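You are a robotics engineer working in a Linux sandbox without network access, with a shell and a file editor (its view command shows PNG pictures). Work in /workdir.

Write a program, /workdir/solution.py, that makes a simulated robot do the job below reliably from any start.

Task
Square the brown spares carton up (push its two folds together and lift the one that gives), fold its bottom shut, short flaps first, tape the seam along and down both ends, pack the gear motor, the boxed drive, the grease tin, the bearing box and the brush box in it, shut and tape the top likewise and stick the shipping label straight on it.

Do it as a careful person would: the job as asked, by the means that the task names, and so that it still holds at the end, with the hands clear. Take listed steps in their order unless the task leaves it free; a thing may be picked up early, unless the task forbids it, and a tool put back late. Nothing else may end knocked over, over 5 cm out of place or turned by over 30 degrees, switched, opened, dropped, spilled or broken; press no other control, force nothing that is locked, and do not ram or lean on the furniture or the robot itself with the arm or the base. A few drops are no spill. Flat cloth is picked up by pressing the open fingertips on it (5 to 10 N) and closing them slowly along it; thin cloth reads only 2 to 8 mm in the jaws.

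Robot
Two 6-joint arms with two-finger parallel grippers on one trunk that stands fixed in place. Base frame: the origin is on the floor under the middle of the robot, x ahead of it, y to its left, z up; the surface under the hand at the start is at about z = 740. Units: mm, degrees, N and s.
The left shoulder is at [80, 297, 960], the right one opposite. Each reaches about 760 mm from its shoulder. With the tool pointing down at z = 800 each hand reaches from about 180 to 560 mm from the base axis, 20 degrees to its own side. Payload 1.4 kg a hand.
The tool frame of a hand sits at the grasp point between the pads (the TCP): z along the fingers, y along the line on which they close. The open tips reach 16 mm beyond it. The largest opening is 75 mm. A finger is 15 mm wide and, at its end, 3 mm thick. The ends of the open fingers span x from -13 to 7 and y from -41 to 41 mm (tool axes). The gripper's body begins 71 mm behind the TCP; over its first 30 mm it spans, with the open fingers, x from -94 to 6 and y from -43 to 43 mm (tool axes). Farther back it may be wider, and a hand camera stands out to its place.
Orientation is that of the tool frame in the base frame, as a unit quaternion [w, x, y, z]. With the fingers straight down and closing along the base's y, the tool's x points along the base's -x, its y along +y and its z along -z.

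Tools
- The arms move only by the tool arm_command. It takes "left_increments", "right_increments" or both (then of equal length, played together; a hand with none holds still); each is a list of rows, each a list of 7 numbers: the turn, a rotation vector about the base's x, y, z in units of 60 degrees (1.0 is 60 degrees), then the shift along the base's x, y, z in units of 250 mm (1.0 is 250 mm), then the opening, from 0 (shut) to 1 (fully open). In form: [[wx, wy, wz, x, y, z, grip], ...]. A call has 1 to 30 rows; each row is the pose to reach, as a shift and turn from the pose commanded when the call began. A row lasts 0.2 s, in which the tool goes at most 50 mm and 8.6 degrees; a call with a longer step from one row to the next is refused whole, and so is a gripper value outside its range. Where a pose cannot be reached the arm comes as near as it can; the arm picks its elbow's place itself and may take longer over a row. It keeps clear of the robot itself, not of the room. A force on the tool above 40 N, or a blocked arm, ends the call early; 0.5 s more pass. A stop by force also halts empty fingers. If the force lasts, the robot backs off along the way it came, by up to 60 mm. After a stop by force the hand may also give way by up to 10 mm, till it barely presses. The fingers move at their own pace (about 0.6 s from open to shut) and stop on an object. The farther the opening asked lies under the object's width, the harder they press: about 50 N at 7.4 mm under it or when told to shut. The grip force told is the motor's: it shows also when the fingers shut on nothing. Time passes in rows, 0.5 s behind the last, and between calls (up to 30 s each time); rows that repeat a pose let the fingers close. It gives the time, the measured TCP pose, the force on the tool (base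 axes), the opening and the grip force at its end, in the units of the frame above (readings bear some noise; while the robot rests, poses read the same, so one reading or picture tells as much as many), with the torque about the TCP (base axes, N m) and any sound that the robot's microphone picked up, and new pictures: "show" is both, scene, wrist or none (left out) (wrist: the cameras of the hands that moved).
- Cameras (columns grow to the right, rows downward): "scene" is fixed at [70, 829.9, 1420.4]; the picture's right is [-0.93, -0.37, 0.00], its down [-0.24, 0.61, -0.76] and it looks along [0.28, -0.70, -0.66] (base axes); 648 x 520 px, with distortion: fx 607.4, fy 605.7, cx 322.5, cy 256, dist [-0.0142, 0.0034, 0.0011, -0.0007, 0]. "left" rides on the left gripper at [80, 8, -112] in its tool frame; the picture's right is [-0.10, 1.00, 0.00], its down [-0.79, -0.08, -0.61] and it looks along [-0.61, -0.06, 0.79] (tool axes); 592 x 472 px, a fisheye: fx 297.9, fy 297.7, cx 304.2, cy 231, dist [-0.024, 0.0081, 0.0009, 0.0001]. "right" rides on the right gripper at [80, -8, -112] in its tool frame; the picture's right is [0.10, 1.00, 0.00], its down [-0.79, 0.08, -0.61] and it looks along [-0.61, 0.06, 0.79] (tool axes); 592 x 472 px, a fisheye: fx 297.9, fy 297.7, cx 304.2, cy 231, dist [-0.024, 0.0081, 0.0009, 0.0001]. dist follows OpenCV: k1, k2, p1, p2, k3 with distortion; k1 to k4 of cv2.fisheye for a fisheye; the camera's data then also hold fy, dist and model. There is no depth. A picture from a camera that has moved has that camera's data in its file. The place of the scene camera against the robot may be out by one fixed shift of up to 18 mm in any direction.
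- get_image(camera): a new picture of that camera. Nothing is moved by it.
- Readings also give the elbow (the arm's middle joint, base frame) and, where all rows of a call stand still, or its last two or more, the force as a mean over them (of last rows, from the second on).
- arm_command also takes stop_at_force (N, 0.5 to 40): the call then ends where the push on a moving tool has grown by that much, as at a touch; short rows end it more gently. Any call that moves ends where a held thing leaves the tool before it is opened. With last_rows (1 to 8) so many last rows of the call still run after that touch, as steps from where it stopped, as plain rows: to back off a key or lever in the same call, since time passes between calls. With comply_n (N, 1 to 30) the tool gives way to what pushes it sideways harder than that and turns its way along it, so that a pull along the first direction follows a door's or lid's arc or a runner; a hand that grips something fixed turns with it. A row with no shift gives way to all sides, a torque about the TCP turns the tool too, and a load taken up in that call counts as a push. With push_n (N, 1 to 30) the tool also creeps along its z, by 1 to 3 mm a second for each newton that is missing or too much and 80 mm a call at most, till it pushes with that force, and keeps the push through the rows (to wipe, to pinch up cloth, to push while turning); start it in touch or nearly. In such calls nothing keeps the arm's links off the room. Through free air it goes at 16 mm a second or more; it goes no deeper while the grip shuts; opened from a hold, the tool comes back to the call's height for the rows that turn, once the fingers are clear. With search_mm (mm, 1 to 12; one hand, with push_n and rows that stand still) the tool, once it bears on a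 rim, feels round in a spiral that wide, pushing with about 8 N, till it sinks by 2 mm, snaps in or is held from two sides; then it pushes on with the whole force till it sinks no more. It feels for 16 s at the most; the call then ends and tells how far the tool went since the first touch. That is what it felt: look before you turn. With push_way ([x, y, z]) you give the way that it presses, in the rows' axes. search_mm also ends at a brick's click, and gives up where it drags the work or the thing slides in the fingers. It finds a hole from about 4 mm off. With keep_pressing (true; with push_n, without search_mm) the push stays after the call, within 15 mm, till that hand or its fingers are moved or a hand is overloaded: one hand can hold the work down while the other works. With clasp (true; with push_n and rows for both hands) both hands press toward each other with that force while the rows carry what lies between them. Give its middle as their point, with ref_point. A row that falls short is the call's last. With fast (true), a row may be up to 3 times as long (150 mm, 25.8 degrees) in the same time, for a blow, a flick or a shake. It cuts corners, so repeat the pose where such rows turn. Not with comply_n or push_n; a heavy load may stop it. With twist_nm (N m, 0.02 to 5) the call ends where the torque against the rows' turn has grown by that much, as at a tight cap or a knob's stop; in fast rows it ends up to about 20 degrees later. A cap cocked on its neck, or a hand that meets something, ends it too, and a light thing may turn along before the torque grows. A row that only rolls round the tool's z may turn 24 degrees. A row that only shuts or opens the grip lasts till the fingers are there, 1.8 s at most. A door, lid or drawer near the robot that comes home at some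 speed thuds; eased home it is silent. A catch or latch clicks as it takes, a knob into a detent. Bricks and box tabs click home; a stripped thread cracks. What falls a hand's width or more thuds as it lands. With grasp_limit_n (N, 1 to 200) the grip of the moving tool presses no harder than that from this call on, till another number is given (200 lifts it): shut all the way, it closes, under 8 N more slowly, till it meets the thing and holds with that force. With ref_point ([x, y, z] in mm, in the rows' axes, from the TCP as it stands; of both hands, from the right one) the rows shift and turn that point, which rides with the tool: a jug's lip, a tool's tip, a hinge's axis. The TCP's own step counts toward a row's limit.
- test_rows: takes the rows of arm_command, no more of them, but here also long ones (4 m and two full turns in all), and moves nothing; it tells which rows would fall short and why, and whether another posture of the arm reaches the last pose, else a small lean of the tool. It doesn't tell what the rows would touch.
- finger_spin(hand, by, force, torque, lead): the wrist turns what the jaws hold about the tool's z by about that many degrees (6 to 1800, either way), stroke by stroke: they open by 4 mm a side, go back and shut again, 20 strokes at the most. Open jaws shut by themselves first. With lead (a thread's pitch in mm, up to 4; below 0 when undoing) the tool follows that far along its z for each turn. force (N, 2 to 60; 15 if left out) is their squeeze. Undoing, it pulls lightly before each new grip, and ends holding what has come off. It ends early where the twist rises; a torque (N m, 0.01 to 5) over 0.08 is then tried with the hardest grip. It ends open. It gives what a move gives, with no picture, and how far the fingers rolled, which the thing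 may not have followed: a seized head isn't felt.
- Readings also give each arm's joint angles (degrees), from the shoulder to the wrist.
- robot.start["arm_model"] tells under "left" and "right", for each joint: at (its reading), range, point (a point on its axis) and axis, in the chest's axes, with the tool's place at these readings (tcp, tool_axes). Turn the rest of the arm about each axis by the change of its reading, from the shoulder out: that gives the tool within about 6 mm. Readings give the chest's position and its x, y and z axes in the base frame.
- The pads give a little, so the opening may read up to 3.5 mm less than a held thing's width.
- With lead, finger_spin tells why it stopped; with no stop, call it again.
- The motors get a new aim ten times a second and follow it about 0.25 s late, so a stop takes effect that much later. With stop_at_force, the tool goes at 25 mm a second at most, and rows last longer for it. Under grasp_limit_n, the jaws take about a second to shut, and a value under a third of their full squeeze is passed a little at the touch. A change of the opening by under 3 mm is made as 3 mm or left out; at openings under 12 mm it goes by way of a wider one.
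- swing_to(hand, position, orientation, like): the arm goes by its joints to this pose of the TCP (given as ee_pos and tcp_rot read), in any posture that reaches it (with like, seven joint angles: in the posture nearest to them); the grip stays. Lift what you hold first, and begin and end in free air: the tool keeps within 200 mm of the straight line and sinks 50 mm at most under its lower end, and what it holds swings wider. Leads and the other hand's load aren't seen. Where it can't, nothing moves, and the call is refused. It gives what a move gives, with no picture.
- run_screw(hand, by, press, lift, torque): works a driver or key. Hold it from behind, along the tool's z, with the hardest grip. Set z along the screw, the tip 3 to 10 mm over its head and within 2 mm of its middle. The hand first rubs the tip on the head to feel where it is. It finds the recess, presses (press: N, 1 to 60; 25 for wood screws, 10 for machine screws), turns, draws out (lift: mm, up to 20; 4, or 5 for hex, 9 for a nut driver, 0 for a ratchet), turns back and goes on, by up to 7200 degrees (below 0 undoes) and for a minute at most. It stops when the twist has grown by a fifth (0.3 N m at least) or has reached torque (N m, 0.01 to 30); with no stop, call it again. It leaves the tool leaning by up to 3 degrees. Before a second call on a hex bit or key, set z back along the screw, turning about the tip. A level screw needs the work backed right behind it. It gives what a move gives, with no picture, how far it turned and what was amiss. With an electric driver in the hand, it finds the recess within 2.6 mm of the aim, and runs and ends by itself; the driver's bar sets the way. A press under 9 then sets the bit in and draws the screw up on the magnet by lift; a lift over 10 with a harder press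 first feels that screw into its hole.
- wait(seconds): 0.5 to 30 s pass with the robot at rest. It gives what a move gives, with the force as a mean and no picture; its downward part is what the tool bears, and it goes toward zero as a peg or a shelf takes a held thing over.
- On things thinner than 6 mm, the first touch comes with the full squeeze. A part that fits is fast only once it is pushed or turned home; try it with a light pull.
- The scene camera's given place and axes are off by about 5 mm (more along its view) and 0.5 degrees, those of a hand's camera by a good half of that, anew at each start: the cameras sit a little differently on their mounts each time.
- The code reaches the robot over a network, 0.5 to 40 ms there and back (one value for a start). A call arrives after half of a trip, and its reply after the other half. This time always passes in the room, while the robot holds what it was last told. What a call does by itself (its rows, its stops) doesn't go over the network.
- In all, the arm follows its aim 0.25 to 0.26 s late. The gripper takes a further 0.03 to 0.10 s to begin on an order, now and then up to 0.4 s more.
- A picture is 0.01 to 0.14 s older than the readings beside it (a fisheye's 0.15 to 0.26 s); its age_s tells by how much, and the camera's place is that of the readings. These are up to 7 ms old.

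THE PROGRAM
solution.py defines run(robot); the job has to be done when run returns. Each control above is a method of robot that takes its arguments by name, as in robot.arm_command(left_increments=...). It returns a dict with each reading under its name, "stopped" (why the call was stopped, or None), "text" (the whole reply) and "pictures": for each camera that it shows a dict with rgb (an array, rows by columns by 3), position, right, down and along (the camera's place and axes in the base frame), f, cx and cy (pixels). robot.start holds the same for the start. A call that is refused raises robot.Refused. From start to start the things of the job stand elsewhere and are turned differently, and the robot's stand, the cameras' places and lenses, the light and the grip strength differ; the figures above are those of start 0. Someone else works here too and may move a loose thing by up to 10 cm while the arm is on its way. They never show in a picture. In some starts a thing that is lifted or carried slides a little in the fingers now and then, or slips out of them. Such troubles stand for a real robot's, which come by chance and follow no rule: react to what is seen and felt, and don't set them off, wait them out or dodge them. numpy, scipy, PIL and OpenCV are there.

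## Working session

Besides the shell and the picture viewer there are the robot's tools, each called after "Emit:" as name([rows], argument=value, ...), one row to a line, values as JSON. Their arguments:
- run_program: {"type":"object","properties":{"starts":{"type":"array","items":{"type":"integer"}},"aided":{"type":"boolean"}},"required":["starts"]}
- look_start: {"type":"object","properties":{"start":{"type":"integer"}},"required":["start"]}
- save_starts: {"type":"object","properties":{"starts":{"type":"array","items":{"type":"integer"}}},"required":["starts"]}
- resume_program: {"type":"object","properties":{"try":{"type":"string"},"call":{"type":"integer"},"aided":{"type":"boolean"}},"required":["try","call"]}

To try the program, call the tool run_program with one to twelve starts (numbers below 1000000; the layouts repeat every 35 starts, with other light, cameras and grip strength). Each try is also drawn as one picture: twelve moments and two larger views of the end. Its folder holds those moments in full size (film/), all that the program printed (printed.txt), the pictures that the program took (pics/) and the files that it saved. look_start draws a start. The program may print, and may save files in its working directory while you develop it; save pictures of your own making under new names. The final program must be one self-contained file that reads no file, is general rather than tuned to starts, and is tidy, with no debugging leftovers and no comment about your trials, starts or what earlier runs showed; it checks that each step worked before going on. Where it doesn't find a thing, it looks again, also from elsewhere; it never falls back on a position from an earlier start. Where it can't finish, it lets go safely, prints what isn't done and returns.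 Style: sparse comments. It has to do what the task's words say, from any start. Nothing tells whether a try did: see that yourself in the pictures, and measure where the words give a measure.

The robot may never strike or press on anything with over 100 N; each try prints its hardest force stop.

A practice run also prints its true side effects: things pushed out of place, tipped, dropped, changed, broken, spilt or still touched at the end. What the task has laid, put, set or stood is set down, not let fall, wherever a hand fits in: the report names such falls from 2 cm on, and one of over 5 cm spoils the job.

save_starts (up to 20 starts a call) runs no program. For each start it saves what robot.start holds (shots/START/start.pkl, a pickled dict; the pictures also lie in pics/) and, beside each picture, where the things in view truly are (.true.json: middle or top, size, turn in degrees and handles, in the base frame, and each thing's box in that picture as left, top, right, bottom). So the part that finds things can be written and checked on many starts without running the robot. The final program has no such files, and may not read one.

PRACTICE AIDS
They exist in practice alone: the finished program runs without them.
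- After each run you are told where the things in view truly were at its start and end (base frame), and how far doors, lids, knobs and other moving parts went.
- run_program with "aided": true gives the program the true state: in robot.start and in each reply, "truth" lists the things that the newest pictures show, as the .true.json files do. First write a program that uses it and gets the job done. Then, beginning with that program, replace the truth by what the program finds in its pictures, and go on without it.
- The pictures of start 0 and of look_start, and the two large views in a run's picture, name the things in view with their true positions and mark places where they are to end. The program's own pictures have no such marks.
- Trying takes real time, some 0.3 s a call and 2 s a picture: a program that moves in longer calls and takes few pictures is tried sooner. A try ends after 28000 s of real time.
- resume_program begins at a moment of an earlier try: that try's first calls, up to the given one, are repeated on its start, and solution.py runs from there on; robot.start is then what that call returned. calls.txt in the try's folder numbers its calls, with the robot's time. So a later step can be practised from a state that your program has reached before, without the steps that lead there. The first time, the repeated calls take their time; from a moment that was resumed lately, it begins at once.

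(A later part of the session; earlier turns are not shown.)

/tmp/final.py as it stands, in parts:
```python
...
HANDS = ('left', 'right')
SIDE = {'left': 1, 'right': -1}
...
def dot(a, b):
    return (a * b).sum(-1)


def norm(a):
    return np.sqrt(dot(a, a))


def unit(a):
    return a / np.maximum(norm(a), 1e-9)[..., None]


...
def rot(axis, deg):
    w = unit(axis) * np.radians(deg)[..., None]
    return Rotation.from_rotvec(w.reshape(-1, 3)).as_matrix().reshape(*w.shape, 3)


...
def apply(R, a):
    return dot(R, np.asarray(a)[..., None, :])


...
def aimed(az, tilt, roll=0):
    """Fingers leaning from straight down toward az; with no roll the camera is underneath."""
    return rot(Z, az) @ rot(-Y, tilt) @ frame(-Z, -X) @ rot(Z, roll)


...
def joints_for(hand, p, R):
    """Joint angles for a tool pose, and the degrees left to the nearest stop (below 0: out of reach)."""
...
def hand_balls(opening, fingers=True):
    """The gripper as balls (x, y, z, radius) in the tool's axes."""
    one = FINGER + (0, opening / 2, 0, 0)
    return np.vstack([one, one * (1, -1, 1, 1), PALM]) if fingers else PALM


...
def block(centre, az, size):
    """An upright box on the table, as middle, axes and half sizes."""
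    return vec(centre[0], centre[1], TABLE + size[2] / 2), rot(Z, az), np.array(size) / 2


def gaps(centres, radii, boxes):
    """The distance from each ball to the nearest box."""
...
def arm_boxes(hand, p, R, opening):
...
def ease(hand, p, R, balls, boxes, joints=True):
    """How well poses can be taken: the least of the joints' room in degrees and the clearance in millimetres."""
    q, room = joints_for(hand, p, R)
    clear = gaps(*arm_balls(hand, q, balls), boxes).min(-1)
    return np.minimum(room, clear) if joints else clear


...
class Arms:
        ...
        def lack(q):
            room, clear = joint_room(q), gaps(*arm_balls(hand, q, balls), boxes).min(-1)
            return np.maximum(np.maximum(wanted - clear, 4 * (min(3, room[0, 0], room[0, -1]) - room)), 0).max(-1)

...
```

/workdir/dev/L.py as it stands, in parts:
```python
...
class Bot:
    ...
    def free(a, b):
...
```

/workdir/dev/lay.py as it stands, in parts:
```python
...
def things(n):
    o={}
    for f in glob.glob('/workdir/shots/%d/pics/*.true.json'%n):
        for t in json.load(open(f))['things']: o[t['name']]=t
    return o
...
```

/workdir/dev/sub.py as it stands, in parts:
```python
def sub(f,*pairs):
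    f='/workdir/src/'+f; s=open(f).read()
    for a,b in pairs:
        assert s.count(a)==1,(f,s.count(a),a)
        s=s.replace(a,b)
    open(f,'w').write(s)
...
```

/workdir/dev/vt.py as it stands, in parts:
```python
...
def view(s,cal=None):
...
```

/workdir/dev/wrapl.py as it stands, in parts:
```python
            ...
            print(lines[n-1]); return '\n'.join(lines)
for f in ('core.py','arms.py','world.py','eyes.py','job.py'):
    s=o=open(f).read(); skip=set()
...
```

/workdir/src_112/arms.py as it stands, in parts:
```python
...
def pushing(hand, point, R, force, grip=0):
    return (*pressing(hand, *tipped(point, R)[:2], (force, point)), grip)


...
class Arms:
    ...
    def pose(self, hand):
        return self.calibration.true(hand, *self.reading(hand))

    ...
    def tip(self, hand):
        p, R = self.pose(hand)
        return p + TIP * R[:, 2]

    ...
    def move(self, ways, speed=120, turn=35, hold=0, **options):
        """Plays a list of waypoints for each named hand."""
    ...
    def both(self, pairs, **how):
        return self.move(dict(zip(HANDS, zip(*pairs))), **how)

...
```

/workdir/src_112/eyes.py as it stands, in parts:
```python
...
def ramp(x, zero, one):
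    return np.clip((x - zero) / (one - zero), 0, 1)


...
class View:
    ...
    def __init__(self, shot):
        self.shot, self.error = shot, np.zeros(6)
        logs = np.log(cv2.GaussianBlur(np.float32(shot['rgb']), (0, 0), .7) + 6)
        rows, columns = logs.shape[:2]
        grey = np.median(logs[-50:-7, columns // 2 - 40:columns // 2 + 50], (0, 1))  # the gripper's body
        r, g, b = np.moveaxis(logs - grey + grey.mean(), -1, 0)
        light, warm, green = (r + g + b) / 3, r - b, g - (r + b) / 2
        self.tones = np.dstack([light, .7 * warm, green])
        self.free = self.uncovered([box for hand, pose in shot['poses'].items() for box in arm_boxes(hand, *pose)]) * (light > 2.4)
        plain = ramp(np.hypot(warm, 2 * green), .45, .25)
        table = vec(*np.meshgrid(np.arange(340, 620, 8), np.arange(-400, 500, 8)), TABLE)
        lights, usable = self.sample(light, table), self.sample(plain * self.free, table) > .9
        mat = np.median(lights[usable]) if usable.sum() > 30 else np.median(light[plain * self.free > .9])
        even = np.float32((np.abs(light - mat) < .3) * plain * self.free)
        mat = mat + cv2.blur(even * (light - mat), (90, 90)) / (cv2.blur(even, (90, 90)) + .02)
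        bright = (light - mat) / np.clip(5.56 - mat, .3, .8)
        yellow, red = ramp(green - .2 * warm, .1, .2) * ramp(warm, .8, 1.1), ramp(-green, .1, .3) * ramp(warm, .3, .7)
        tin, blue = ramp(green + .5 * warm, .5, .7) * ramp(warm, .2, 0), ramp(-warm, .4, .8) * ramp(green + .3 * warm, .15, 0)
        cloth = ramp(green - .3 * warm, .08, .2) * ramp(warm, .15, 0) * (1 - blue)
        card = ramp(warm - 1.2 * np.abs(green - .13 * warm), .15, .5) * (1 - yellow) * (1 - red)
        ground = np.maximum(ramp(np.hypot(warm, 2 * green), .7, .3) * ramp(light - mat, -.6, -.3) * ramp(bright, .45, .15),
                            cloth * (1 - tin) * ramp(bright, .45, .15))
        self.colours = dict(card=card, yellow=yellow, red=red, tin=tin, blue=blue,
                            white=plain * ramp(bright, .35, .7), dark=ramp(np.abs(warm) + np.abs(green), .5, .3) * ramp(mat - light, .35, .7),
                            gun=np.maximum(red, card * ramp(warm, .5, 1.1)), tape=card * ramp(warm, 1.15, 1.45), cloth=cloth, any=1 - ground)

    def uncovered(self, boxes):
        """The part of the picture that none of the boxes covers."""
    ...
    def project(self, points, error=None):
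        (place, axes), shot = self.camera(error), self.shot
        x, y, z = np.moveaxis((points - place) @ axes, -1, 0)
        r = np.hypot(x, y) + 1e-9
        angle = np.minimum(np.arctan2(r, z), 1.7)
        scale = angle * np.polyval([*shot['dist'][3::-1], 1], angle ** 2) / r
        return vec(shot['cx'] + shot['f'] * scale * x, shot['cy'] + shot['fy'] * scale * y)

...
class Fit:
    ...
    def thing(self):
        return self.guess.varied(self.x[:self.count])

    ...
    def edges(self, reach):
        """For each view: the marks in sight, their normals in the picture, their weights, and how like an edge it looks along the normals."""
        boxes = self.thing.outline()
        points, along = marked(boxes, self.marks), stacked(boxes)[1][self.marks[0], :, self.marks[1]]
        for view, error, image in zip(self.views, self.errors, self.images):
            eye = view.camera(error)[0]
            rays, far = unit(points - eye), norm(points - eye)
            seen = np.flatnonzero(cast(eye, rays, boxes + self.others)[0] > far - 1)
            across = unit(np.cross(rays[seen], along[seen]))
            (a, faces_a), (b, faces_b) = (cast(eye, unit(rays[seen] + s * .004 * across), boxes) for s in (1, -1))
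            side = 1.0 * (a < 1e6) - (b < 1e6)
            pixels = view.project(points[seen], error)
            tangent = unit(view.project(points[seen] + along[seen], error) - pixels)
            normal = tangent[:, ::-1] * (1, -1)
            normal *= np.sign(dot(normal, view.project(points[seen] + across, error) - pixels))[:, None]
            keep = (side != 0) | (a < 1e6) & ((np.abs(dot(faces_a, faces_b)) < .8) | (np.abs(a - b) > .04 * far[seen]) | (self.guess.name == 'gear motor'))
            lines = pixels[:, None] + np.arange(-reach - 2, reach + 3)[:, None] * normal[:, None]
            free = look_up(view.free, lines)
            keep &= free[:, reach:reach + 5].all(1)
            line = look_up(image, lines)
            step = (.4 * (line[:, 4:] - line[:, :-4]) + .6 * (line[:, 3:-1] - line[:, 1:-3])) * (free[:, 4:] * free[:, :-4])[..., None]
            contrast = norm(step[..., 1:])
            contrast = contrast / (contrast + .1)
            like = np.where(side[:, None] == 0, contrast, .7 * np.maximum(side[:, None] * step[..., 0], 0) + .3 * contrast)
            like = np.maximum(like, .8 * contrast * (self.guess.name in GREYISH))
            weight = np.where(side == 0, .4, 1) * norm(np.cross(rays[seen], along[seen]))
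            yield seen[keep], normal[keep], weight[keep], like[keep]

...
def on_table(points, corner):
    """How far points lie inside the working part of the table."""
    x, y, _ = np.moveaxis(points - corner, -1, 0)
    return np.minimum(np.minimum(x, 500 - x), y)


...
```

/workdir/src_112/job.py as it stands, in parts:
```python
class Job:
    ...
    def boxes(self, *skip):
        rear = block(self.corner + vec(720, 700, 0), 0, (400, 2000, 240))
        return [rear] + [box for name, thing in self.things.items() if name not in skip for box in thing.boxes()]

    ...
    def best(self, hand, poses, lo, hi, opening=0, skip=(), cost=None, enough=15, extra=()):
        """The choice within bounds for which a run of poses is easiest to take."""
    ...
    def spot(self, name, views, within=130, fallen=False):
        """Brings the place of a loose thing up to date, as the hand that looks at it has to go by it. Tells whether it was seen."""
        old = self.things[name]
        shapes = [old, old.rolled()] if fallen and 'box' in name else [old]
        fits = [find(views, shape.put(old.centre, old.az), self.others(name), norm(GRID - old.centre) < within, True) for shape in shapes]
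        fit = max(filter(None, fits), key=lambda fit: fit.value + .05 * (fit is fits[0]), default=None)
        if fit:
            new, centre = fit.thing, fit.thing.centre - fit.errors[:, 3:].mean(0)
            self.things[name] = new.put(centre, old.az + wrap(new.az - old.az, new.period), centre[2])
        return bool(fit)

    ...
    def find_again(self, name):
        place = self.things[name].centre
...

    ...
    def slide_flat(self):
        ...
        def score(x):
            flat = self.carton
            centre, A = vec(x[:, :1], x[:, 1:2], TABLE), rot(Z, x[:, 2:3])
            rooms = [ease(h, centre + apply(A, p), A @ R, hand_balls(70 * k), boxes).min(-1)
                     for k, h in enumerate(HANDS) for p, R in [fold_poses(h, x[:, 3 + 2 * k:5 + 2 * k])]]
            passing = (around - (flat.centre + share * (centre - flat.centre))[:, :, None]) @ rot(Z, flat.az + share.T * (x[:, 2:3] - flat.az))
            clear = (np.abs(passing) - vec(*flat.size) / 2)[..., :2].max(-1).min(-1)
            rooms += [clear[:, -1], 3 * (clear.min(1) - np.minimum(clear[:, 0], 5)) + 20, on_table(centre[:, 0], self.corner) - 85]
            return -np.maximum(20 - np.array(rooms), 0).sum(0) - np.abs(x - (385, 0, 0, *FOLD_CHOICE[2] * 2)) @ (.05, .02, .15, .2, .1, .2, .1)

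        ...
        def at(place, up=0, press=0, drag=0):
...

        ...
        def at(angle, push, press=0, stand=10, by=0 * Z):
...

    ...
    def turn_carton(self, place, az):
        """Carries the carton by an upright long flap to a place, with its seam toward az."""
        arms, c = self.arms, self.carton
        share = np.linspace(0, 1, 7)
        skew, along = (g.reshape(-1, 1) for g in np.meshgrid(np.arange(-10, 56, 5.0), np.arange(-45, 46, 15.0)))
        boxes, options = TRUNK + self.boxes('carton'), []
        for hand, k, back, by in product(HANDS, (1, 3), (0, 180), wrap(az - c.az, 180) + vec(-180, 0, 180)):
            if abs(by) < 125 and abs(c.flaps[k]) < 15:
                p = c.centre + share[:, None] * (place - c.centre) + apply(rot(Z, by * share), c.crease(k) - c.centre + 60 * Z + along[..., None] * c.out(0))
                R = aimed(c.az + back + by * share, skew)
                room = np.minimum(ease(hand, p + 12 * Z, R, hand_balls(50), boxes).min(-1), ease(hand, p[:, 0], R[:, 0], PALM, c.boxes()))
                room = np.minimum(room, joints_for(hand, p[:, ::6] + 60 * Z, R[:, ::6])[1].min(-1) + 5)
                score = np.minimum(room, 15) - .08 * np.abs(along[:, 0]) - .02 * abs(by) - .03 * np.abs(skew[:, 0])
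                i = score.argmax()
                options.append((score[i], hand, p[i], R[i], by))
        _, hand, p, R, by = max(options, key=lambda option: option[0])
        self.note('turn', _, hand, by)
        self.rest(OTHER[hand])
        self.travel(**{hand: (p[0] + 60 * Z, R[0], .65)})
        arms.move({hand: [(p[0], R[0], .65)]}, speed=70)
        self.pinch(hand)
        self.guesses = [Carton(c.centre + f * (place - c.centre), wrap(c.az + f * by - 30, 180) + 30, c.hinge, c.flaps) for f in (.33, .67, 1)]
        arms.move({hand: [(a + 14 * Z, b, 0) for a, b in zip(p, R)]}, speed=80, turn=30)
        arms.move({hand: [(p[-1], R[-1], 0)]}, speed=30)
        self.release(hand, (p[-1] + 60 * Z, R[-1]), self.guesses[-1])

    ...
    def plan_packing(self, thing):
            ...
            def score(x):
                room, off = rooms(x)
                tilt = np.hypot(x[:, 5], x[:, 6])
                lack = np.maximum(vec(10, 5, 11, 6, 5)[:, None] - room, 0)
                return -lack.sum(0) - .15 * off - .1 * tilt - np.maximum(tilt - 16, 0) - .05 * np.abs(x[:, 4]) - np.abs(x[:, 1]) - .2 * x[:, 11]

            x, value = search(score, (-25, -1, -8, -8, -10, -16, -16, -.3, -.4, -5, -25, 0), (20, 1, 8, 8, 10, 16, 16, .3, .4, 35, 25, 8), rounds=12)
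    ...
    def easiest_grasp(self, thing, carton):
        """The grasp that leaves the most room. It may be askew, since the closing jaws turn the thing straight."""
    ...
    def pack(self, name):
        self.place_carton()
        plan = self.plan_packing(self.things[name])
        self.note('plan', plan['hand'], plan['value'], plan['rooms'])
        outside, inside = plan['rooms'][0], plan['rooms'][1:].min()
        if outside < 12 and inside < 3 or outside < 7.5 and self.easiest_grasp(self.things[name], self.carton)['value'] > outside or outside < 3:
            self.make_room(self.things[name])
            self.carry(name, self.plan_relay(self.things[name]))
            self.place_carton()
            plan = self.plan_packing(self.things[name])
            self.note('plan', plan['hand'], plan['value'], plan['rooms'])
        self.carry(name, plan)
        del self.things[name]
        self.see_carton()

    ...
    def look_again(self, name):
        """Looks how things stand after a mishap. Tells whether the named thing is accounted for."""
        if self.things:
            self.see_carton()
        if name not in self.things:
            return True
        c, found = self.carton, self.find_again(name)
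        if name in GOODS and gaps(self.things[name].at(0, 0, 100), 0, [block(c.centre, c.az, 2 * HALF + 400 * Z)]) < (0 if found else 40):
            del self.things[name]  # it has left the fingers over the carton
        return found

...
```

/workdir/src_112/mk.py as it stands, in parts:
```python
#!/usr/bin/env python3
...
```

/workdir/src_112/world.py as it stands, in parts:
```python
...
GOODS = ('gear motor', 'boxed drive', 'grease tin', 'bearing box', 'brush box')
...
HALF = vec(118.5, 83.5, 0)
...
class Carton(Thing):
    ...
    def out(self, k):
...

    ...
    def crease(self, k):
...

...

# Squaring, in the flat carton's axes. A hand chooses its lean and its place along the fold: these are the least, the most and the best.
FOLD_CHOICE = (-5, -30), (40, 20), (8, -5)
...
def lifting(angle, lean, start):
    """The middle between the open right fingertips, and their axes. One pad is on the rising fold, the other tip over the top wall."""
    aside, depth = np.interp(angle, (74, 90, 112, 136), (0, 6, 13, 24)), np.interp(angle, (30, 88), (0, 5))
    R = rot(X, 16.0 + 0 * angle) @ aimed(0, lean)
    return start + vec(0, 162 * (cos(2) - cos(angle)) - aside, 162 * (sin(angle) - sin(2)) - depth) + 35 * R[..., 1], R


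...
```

```bash
cd /workdir/src; cat > /tmp/e.py <<'E'
exec(open('/workdir/dev/sub.py').read())
sub('world.py',
 ('"""The middle between the open right fingertips, and their axes. One pad is on the rising fold, the other tip over the top wall."""',
  '"""The middle between the open right fingertips, and their axes: one is on the rising fold, the other over the top wall."""'),
 ("# Squaring, in the flat carton's axes. A hand chooses its lean and its place along the fold: these are the least, the most and the best.",
  "# Squaring, in the flat carton's axes. A hand chooses its lean and its place along the fold: the least, the most and the best."))
sub('eyes.py',
 ('"""For each view: the marks in sight, their normals in the picture, their weights, and how like an edge it looks along the normals."""',
  '"""For each view: the marks in sight, their normals and weights, and how like an edge it looks along the normals."""'),
 ("        rows, columns = logs.shape[:2]\n        grey = np.median(logs[-50:-7, columns // 2 - 40:columns // 2 + 50], (0, 1))",
  "        middle = logs.shape[1] // 2\n        grey = np.median(logs[-50:-7, middle - 40:middle + 50], (0, 1))"))
sub('job.py',
 ("""        if outside < 12 and inside < 3 or outside < 7.5 and self.easiest_grasp(self.things[name], self.carton)['value'] > outside or outside < 3:
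""","""        easier = outside < 7.5 and self.easiest_grasp(self.things[name], self.carton)['value'] > outside
        if outside < 3 or outside < 12 and inside < 3 or easier:
"""),
 ('"""Brings the place of a loose thing up to date, as the hand that looks at it has to go by it. Tells whether it was seen."""',
  '"""Updates the place of a loose thing, as the hand that looks at it has to go by it. Tells whether it was seen."""'),
 ("""                p = c.centre + share[:, None] * (place - c.centre) + apply(rot(Z, by * share), c.crease(k) - c.centre + 60 * Z + along[..., None] * c.out(0))
""","""                hold = c.crease(k) - c.centre + 60 * Z + along[..., None] * c.out(0)
                p = c.centre + share[:, None] * (place - c.centre) + apply(rot(Z, by * share), hold)
"""),
 ("""            passing = (around - (flat.centre + share * (centre - flat.centre))[:, :, None]) @ rot(Z, flat.az + share.T * (x[:, 2:3] - flat.az))
""","""            underway = flat.centre + share * (centre - flat.centre)
            passing = (around - underway[:, :, None]) @ rot(Z, flat.az + share.T * (x[:, 2:3] - flat.az))
"""),
 ("""                return -lack.sum(0) - .15 * off - .1 * tilt - np.maximum(tilt - 16, 0) - .05 * np.abs(x[:, 4]) - np.abs(x[:, 1]) - .2 * x[:, 11]
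""","""                return (-lack.sum(0) - .15 * off - .1 * tilt - np.maximum(tilt - 16, 0)
                        - .05 * np.abs(x[:, 4]) - np.abs(x[:, 1]) - .2 * x[:, 11])
"""))
E
python3 /tmp/e.py; python3 ../dev/wrapl.py | head -150
```

```text
        return dict(shot, position=p + turn @ (shot['position'] - read[0]) + R @ self.offsets[i, 6:],
                    pivot=p, slopes=slopes.reshape(6, -1),
        return dict(self.calibration.placed(shot, hand, self.reading(hand)), hand=hand,
                    poses={h: (*self.pose(h), self.opening(h)) for h in HANDS})
            args = {h + '_increments': [[*map(float, turn_between(self.sent[h][1], R) / 60),
                                         *map(float, (p - self.sent[h][0]) / 250), float(grip)]
            stop, short = reply['stopped'], np.array(re.findall(r'short by ([\d.]+) mm and ([\d.]+) degrees', reply['text']),
                                                     float)
                rest = {h: [(*self.calibration.true(h, p, R), grip) for p, R, grip in r[i + int(lost[1]) - 1:]]
                        for h, r in rows.items()}
                self.ask('swing_to', hand=h, position=self.read[h + '_ee_pos'],
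                         orientation=self.read[h + '_tcp_rot'], like=self.read[h + '_joint angles'])
            self.move({h: [(*chain(h, joints_for(h, p, R)[0] + self.lag(h, most))[:2], grip)]
                       for h, (p, R, grip) in goals.items()}, speed=speed)
        time = np.max([(norm(np.diff(p, axis=0)) / speed, norm(turn_between(R[:-1], R[1:])) / 39,
                        np.abs(np.diff(joints[h], axis=0)).max(1) / 58)
OUTLINES = {'gear motor': [((-15.5, 0, 19.5), (23.5, 19, 19), EYE),
                           ((23, 0, 20), (15, 19.5, 19.5), EYE), ((-12, 0, 39), (12, 14, .3), EYE)],
        return [(self.at(length / 2, 0, height / 2 * cos(self.shear)) + A @ (c - TABLE * Z), A @ R, half)
                for c, R, half in erect.outline()]
GUN_BALLS = np.array([(x, -17, 29, 17) for x in range(-138, -30, 26)]
                     + [(37 + 26 * cos(a), 8 + 26 * sin(a), 29, 29) for a in range(0, 360, 45)]
                     + [(x, y, z, 14) for x, y in ((95, -18), (95, -45), (118, -22), (141, -50), (141, -14)) for z in (14, 44)],
                     float)
             for n in [int(2 * half[axis] / step + .5)]
             for t in (2 * np.arange(n) + 1) / max(n, 1) - 1 for a in (-1, 1) for b in (-1, 1)]
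        self.free = self.uncovered([box for hand, pose in shot['poses'].items()
                                    for box in arm_boxes(hand, *pose)]) * (light > 2.4)
                            white=plain * ramp(bright, .35, .7),
                            dark=ramp(np.abs(warm) + np.abs(green), .5, .3) * ramp(mat - light, .35, .7),
                            gun=np.maximum(red, card * ramp(warm, .5, 1.1)),
                            tape=card * ramp(warm, 1.15, 1.45), cloth=cloth, any=1 - ground)
        self.trust = np.linalg.inv(block_diag(np.diag(np.square(spread)),
                                              views[0].shot['calibration'].expected(views) * (1 if loose else 1e-8)))
            keep = (side != 0) | (a < 1e6) & ((np.abs(dot(faces_a, faces_b)) < .8)
                                              | (np.abs(a - b) > .04 * far[seen]) | (self.guess.name == 'gear motor'))
            step = (.4 * (line[:, 4:] - line[:, :-4])
                    + .6 * (line[:, 3:-1] - line[:, 1:-3])) * (free[:, 4:] * free[:, :-4])[..., None]
            moved = [marked(self.guess.varied((self.x + step)[:self.count]).outline(), self.marks)
                     for step in (0 * self.x, *steps[:self.count])]
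                    slope[:, self.count + 6 * k + i] = dot(view.project(moved[0][seen], error + .2 * np.eye(6)[i]) - pixels,
                                                           normal) / .2
SPREADS = {'flat carton': (25, 25, 10), 'tube': (25, 25, 10, 8),
           'lying carton': (25, 25, 10, 1), 'carton': (25, 25, 10, 3, 12, 12, 12, 12)}
    return max(np.percentile(look_up(view.colours['red'] * view.free, view.project(points, error)), 85)
               for view, error in zip(fit.views, fit.errors))
    fills = allowed * np.maximum(list(footprint_fills(views, sought, others, turns)),
                                 lid_fills(views, others) if known and name == 'grease tin' else 0)
    cover = sum(view.sample(cv2.blur(view.colours['card'] * view.free + .5 * (1 - view.free), (15, 15)), points).mean(1)
                for view in views)
    fill = cv2.filter2D(image, -1, np.float32(inside / inside.sum()
                                              - ring / ring.sum())) * (np.abs(aside) < 32) * (np.abs(up) < 26)
        for az, r, z, tilt in ((0, 110, 1135, 10), (20, 170, 1150, 18), (-14, 200, 1155, 20),
                               (5, 270, 1130, 28), (-30, 150, 1140, 15)):
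        for far, tilt, swing, least in ((400 if c.name == 'lying carton' else 340, 38, 0, .73),
                                        (430, 28, 25, .67), (400, 45, -20, .6)):
        fits = [find(views, shape.put(old.centre, old.az), self.others(name), norm(GRID - old.centre) < within, True)
                for shape in shapes]
            return np.minimum(gaps(p, 165, boxes), 0) + 3 * np.minimum(on_table(p, self.corner) - 105,
                                                                       0) - .3 * norm(x - (ahead, 0))
            rooms += [clear[:, -1], 3 * (clear.min(1) - np.minimum(clear[:, 0], 5)) + 20,
                      on_table(centre[:, 0], self.corner) - 85]
            return -np.maximum(20 - np.array(rooms),
                               0).sum(0) - np.abs(x - (385, 0, 0, *FOLD_CHOICE[2] * 2)) @ (.05, .02, .15, .2, .1, .2, .1)
            return [pushing(h, p, aimed(place.az - 15 * SIDE[h], 6), drag * unit(end - start) * ramp(norm(end - start), 0, 30)
                            - press * Z) for h, (p, start, end) in zip(HANDS, points)]
            return self.best(hand, poses, *FOLD_CHOICE[:2], opening, ['carton'],
                             lambda x: np.abs(x - FOLD_CHOICE[2]) @ (.2, .15))[0]
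            return (np.stack([arms.tip('left'), arms.tip('right') - 35 * arms.pose('right')[1][:, 1]])
                    - flat.centre) @ rot(Z, flat.az)
            arms.both([at(*stage) for stage in ((3, 12), (4.5, 17), (4.5, 22), (7, 22), (11, 22), (18, 17), (30, 10), (45, 7))],
                      speed=40)
        arms.move({'right': [at(*stage, by=shift)[1] for stage in ((100, 2.5, 8), (112, 1.5, 7), (124, 1, 7), (136, 1, 8))]},
                  speed=60)
        tilt, share, lift, bend, depth = np.array([(0, 0, 0, 32, -32), (0, 0, 0, 32, 18),
                                                   (15, 0, 0, 17, 18), (31, 0, 0, 0, 18), (31, 0, 25, 0, 18),
                                                   (50, .5, 25, 0, 18), (70, 1, 25, 0, 18),
                                                   (70, 1, 0, 0, 18), (80, 1, 0, 0, 18), (90, 1, 0, 0, 18),
                room = np.minimum(ease(hand, p + 12 * Z, R, hand_balls(50), boxes).min(-1),
                                  ease(hand, p[:, 0], R[:, 0], PALM, c.boxes()))
        self.guesses = [Carton(c.centre + f * (place - c.centre), wrap(c.az + f * by - 30, 180) + 30, c.hinge, c.flaps)
                        for f in (.33, .67, 1)]
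        boxes = TRUNK + self.boxes('carton') + [box for k in range(4) if k % 2 != c.facing(Y) % 2
                                                for box in c.boxes()[2 * k:2 * k + 2]]
            room = [ease(h, *self.fork(h, x[:, (0, 1 + i)], *stages.T), hand_balls(75), boxes).min(-1)
                    for i, h in enumerate(HANDS)]
        ways = {h: [(p, R, 1) for p, R in zip(*(a[0] for a in self.fork(h, x[None, (0, 1 + i)], *stages.T)))]
                for i, h in enumerate(HANDS)}
            return tipped(c.at(0, 0, c.hinge - TABLE + vec(105, 25, -17)) - x[:, 1:, None] * c.out(k),
                          aimed(azimuth(c.out(k)), x[:, :1]).repeat(3, 1))[:2]
        way = self.bending('left', [(0, 120), (0, 62), (28, 62), (42, 62), (57, 62), (28, 62), (28, 125)],
                           (45, 75), (60, 95), (52, 90))
            points = np.stack([feeder.at(-69, 0, 75), feeder.at(-190, 0, 125),
                               c.at(-37, LABEL_ASIDE, 120), c.at(-90, LABEL_ASIDE, 190)])
        lean, side = self.best('left', poses, (42, -1), (52, 1), 45, ['label feeder', 'carton'],
                               lambda x: .2 * np.abs(x[:, 0] - 48) - x[:, 1])[0]
        share, back, height, roll = np.array([(0, 0, 162, 0), (.3, 160, 215, 8), (.7, 170, 255, 16),
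                                              (1, 180, 280, 22), (1, 150, 266, 22),
            return [(*pressing(h, p[k] + gap * s * v + up * Z, R[k], (-force * s * v, pivots[k] + HALF[1] * s * v)), 1)
                    for s, (h, p, R) in ways.items()]
        self.guesses = [Lying(c.name, centres[3], c.az + .45 * (az - c.az)),
                        Carton(centres[4], c.az + .7 * (az - c.az), UPRIGHT), Carton(place, az, UPRIGHT)]
                turns = np.arange(0, 360, 15 if thing.name == 'grease tin' else 90
                                  if length == width else 180) + 90.0 * (span != width)
                reach, clear = joints_for(hand, p, R)[1].min(-1), ease(hand, p, R, hand_balls(span + 12),
                                                                       c.boxes(20), False).min(-1)
                others = np.minimum(gaps(load[:, :2], 0, packed).min((1, 2)),
                                    3 + ease(hand, p[:, 0], R[:, 0], hand_balls(span + 12), packed, False))
            x, value = search(score, (-25, -1, -8, -8, -10, -16, -16, -.3, -.4, -5, -25, 0),
                              (20, 1, 8, 8, 10, 16, 16, .3, .4, 35, 25, 8), rounds=12)
            plans.append(dict(value=value, hand=hand, span=span, grasp=grasp(x),
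                              way=list(zip(p, R)), rooms=rooms(x[None])[0][:, 0],
                plans.append(dict(value=value[k], hand=hand, span=span + abs(skew) / 2,
                                  skew=skew, grasp=self.grasp(thing, turns[k] + skew, LEANS[k])))
            room = np.minimum(np.minimum(ease(hand, p, R, hand_balls(75), TRUNK + boxes), free - 15),
                              on_table(spot, self.corner) - 50)
            return np.minimum(room, 15) + .1 * np.minimum(gaps(spot + 90 * Z, 0, boxes),
                                                          120) - .1 * np.abs(x[:, 0] - 330) - .02 * np.abs(x[:, 2])
        return dict(plan, way=[(p, Q), (p + 30 * Z, Q), (p + 95 * Z, Q)],
                    place=thing.put(spot, azimuth((Q @ R.T)[:, 0]) + plan['skew']))
        if name in GOODS and gaps(self.things[name].at(0, 0, 100), 0,
                                  [block(c.centre, c.az, 2 * HALF + 400 * Z)]) < (0 if found else 40):
                *[('pack the ' + name, partial(self.pack, name), lambda name=name: name not in self.things, name)
                  for name in GOODS],
        return [('put the gun back', self.return_gun, self.gun_is_home, 'tape gun'),
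                ('clear the hands', partial(self.rest, *HANDS))]
```

```bash
cd /workdir/src; cat > /tmp/e.py <<'E'
exec(open('/workdir/dev/sub.py').read())
sub('arms.py',
 ("""            stop, short = reply['stopped'], np.array(re.findall(r'short by ([\\d.]+) mm and ([\\d.]+) degrees', reply['text']), float)
""","""            stop = reply['stopped']
            short = np.array(re.findall(r'short by ([\\d.]+) mm and ([\\d.]+) degrees', reply['text']), float)
"""),
 ("""        return dict(shot, position=p + turn @ (shot['position'] - read[0]) + R @ self.offsets[i, 6:], pivot=p, slopes=slopes.reshape(6, -1),
                    axes=turn @ np.column_stack([shot['right'], shot['down'], shot['along']]), calibration=self)
""","""        return dict(shot, position=p + turn @ (shot['position'] - read[0]) + R @ self.offsets[i, 6:],
                    axes=turn @ np.column_stack([shot['right'], shot['down'], shot['along']]),
                    pivot=p, slopes=slopes.reshape(6, -1), calibration=self)
"""))
sub('world.py',
 (""" for x, y in ((95, -18), (95, -45), (118, -22), (141, -50), (141, -14)) for z in (14, 44)], float)""",
  """ for x, y in ((95, -18), (95, -45), (118, -22), (141, -50), (141, -14))
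                        for z in (14, 44)], float)"""))
sub('eyes.py',
 ("""            keep = (side != 0) | (a < 1e6) & ((np.abs(dot(faces_a, faces_b)) < .8) | (np.abs(a - b) > .04 * far[seen]) | (self.guess.name == 'gear motor'))
""","""            inner = (np.abs(dot(faces_a, faces_b)) < .8) | (np.abs(a - b) > .04 * far[seen]) | (self.guess.name == 'gear motor')
            keep = (side != 0) | (a < 1e6) & inner
"""),
 ("""            step = (.4 * (line[:, 4:] - line[:, :-4]) + .6 * (line[:, 3:-1] - line[:, 1:-3])) * (free[:, 4:] * free[:, :-4])[..., None]
""","""            step = .4 * (line[:, 4:] - line[:, :-4]) + .6 * (line[:, 3:-1] - line[:, 1:-3])
            step = step * (free[:, 4:] * free[:, :-4])[..., None]
"""),
 ("""                    slope[:, self.count + 6 * k + i] = dot(view.project(moved[0][seen], error + .2 * np.eye(6)[i]) - pixels, normal) / .2
""","""                    nudged = view.project(moved[0][seen], error + .2 * np.eye(6)[i])
                    slope[:, self.count + 6 * k + i] = dot(nudged - pixels, normal) / .2
"""),
 ("""    fill = cv2.filter2D(image, -1, np.float32(inside / inside.sum() - ring / ring.sum())) * (np.abs(aside) < 32) * (np.abs(up) < 26)
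""","""    near = (np.abs(aside) < 32) & (np.abs(up) < 26)
    fill = near * cv2.filter2D(image, -1, np.float32(inside / inside.sum() - ring / ring.sum()))
"""),
 ("""        self.free = self.uncovered([box for hand, pose in shot['poses'].items() for box in arm_boxes(hand, *pose)]) * (light > 2.4)
""","""        arms = [box for hand, pose in shot['poses'].items() for box in arm_boxes(hand, *pose)]
        self.free = self.uncovered(arms) * (light > 2.4)
"""))
sub('job.py',
 ("""            return np.minimum(gaps(p, 165, boxes), 0) + 3 * np.minimum(on_table(p, self.corner) - 105, 0) - .3 * norm(x - (ahead, 0))
""","""            room = np.minimum(gaps(p, 165, boxes), 0) + 3 * np.minimum(on_table(p, self.corner) - 105, 0)
            return room - .3 * norm(x - (ahead, 0))
"""),
 ("""            return -np.maximum(20 - np.array(rooms), 0).sum(0) - np.abs(x - (385, 0, 0, *FOLD_CHOICE[2] * 2)) @ (.05, .02, .15, .2, .1, .2, .1)
""","""            cost = np.abs(x - (385, 0, 0, *FOLD_CHOICE[2] * 2)) @ (.05, .02, .15, .2, .1, .2, .1)
            return -np.maximum(20 - np.array(rooms), 0).sum(0) - cost
"""),
 ("""            return [pushing(h, p, aimed(place.az - 15 * SIDE[h], 6), drag * unit(end - start) * ramp(norm(end - start), 0, 30) - press * Z) for h, (p, start, end) in zip(HANDS, points)]
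""","""            pulls = [drag * unit(end - start) * ramp(norm(end - start), 0, 30) for _, start, end in points]
            return [pushing(h, p[0], aimed(place.az - 15 * SIDE[h], 6), pull - press * Z)
                    for h, p, pull in zip(HANDS, points, pulls)]
"""),
 ("""            return (np.stack([arms.tip('left'), arms.tip('right') - 35 * arms.pose('right')[1][:, 1]]) - flat.centre) @ rot(Z, flat.az)
""","""            points = np.stack([arms.tip('left'), arms.tip('right') - 35 * arms.pose('right')[1][:, 1]])
            return (points - flat.centre) @ rot(Z, flat.az)
"""),
 ("""            arms.both([at(*stage) for stage in ((3, 12), (4.5, 17), (4.5, 22), (7, 22), (11, 22), (18, 17), (30, 10), (45, 7))], speed=40)
""","""            stages = (3, 12), (4.5, 17), (4.5, 22), (7, 22), (11, 22), (18, 17), (30, 10), (45, 7)
            arms.both([at(*stage) for stage in stages], speed=40)
"""),
 ("""        arms.move({'right': [at(*stage, by=shift)[1] for stage in ((100, 2.5, 8), (112, 1.5, 7), (124, 1, 7), (136, 1, 8))]}, speed=60)
""","""        stages = (100, 2.5, 8), (112, 1.5, 7), (124, 1, 7), (136, 1, 8)
        arms.move({'right': [at(*stage, by=shift)[1] for stage in stages]}, speed=60)
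"""),
 ("""np.array([(0, 0, 0, 32, -32), (0, 0, 0, 32, 18), (15, 0, 0, 17, 18), (31, 0, 0, 0, 18), (31, 0, 25, 0, 18),
                                                   (50, .5, 25, 0, 18), (70, 1, 25, 0, 18), (70, 1, 0, 0, 18), (80, 1, 0, 0, 18), (90, 1, 0, 0, 18),
                                                   (90, 1, 0, 0, -42)], float).T[..., None]""",
  """np.array([
            (0, 0, 0, 32, -32), (0, 0, 0, 32, 18), (15, 0, 0, 17, 18), (31, 0, 0, 0, 18), (31, 0, 25, 0, 18), (50, .5, 25, 0, 18),
            (70, 1, 25, 0, 18), (70, 1, 0, 0, 18), (80, 1, 0, 0, 18), (90, 1, 0, 0, 18), (90, 1, 0, 0, -42)], float).T[..., None]"""),
 ("""np.array([(0, 0, 162, 0), (.3, 160, 215, 8), (.7, 170, 255, 16), (1, 180, 280, 22), (1, 150, 266, 22),
                                              (1, 100, 258, 22),""","""np.array([(0, 0, 162, 0), (.3, 160, 215, 8), (.7, 170, 255, 16), (1, 180, 280, 22),
                                              (1, 150, 266, 22), (1, 100, 258, 22),"""),
 ("""                turns = np.arange(0, 360, 15 if thing.name == 'grease tin' else 90 if length == width else 180) + 90.0 * (span != width)
""","""                step = 15 if thing.name == 'grease tin' else 90 if length == width else 180
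                turns = np.arange(0, 360, step) + 90.0 * (span != width)
"""),
 ("""                reach, clear = joints_for(hand, p, R)[1].min(-1), ease(hand, p, R, hand_balls(span + 12), c.boxes(20), False).min(-1)
""","""                reach = joints_for(hand, p, R)[1].min(-1)
                clear = ease(hand, p, R, hand_balls(span + 12), c.boxes(20), False).min(-1)
"""),
 ("""            return np.minimum(room, 15) + .1 * np.minimum(gaps(spot + 90 * Z, 0, boxes), 120) - .1 * np.abs(x[:, 0] - 330) - .02 * np.abs(x[:, 2])
""","""            above = np.minimum(gaps(spot + 90 * Z, 0, boxes), 120)
            return np.minimum(room, 15) + .1 * above - .1 * np.abs(x[:, 0] - 330) - .02 * np.abs(x[:, 2])
"""),
 ("""        if name in GOODS and gaps(self.things[name].at(0, 0, 100), 0, [block(c.centre, c.az, 2 * HALF + 400 * Z)]) < (0 if found else 40):
""","""        beside = gaps(self.things[name].at(0, 0, 100), 0, [block(c.centre, c.az, 2 * HALF + 400 * Z)])
        if name in GOODS and beside < (0 if found else 40):
"""),
 ("""        c, found = self.carton, self.find_again(name)
""","""        c, found = self.carton, self.find_again(name)
"""))
E
python3 /tmp/e.py && python3 ../dev/wrapl.py w >/dev/null; ./mk.py -w -p 6; cat ../dev/dry.py | head -40; for n in 0 7; do (timeout 500 python3 ../dev/dry.py $n 2>&1 | tail -5) & done; wait; ./mkfinal.py
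```

```text
# dry run with an ideal robot; the carton is where the program believes it. dry.py START...
import os; os.environ['OMP_NUM_THREADS']=os.environ['OPENBLAS_NUM_THREADS']='1'
import sys,pickle,json,glob,time,numpy as np,importlib.util
from scipy.spatial.transform import Rotation as Rot
import types; m=types.ModuleType('sol'); sys.modules['sol']=m; exec(compile(open('/workdir/solution.py').read().replace('*tips())) > 14','*tips())) > -999').replace('*tips())) < 335','*tips())) < 0'),'/workdir/solution.py','exec'),m.__dict__)
def truth(n):
    o={}
    for f in glob.glob('/workdir/shots/%d/pics/*.true.json'%n):
        for t in json.load(open(f))['things']: o[t['name']]=t
    f='/workdir/data/survey%d.pkl'%n
    if os.path.exists(f):
        for s in pickle.load(open(f,'rb')):
            for t in s['truth']: o[t['name']]=t
    if 'label feeder' not in o:
        l=o['shipping label']; o['label feeder']=dict(l,name='label feeder',centre=list(np.array(l['centre'])+26*m.heading(l['yaw']+90)))
    if 'brown spares carton' not in o and 'brown spares carton inside top' in o:
        l=o['brown spares carton inside top']; o['brown spares carton']=dict(l,name='brown spares carton',centre=list(np.array(l['centre'])+45*m.heading(l['yaw']+90)))
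    if 'red tape gun' not in o:
        c=o['brown spares carton']; print('gun guessed'); o['red tape gun']=dict(name='red tape gun',centre=[c['centre'][0]+60,c['centre'][1]-390,0],yaw=10)
    return list(o.values())
class R:
    Refused=RuntimeError
    def __init__(s,n):
        s.start=pickle.load(open('/workdir/shots/%d/start.pkl'%n,'rb')); s.s=dict(s.start); s.s.update(text='',stopped=None,truth=truth(n)); s.low={}; s.n=n
        s.s['pictures']={k:dict(rgb=np.zeros((4,4,3),'u1')) for k in ('scene','left','right')}
    def arm_command(s,**k):
        for h in('left','right'):
            r=k.get(h+'_increments')
            if r:
                A=np.vstack([np.zeros(7),r]); assert len(r)<=30
                assert np.linalg.norm(np.diff(A[:,3:6],axis=0),axis=1).max()*250<=50
                q=s.s[h+'_tcp_rot']; Q=Rot.from_rotvec(np.radians(60)*A[:,:3])*Rot.from_quat([*q[1:],q[0]]); P=np.array(s.s[h+'_ee_pos'])+250*A[:,3:6]
                assert np.degrees((Q[1:]*Q[:-1].inv()).magnitude()).max()<=8.6
                J,room=m.joints_for(h,P,Q.as_matrix()); i=room.argmin(); key=(m.LOG['step'],h)
                if room[i]<2 and room[i]<s.low.get(key,(99,))[0]: s.low[key]=(round(room[i]),P[i].round(),J[i].round())
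                Q=Q[-1].as_quat(); s.s[h+'_tcp_rot']=[Q[3],*Q[:3]]; s.s[h+'_ee_pos']=list(P[-1]); s.s[h+'_opening']=max(75*r[-1][6],getattr(s,'held',2.7)); n=len(A)
        s.s['time_s']+=n*.2+.3
        return dict(s.s)
    def get_image(s,camera): return dict(s.s)
    def wait(s,seconds): s.s['time_s']+=seconds; return dict(s.s)
offsets [0. 0. 0. 0. 0. 0. 0. 0. 0.] [0. 0. 0. 0. 0. 0. 0. 0. 0.]
wall {'arm_command': 0, 'wait': 0} cpu 27
  !! REACH ('tape the bottom', 'right') 0 [222. 106. 931.] [ 81.  27. 150. -88. 112. -56.]
  !! REACH ('tape the top', 'right') -1 [183. 110. 826.] [ 83.  41. 149. -89. 107. -37.]
  sim 798 s, cpu 27 s
offsets [0. 0. 0. 0. 0. 0. 0. 0. 0.] [0. 0. 0. 0. 0. 0. 0. 0. 0.]
wall {'arm_command': 0, 'wait': 0} cpu 30
  !! REACH ('tape the bottom', 'right') 0 [222. 107. 932.] [ 81.  27. 150. -88. 112. -56.]
  !! REACH ('tape the top', 'right') -1 [182. 111. 826.] [ 83.  42. 149. -89. 107. -37.]
  sim 806 s, cpu 30 s
unused globals set()
tape unused set() missing {'speed'}
unused attrs set()
2039 lines; longest 130 ; over 140: 0
```

```bash
cd /workdir; cp -r src src_113; grep -n -i "truth\|NOTE(\|self.note\|self.watch\|pickle\|open(" solution.py; tail -12 solution.py; md5sum solution.py
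```

```text
            except Failed as failure:
                print('Stopped, since %s. Not done: %s.' % (failure, '; '.join(name for name, *_ in steps[k:])))
                with suppress(Failed):
                    self.let_go()
                return


def run(robot):
    job = Job(robot)
    job.go_through(job.steps())
    if 'tape gun' in job.things:
        job.go_through(job.tidying())
2dcfa98351608835890c203e0e259c3f  solution.py
```

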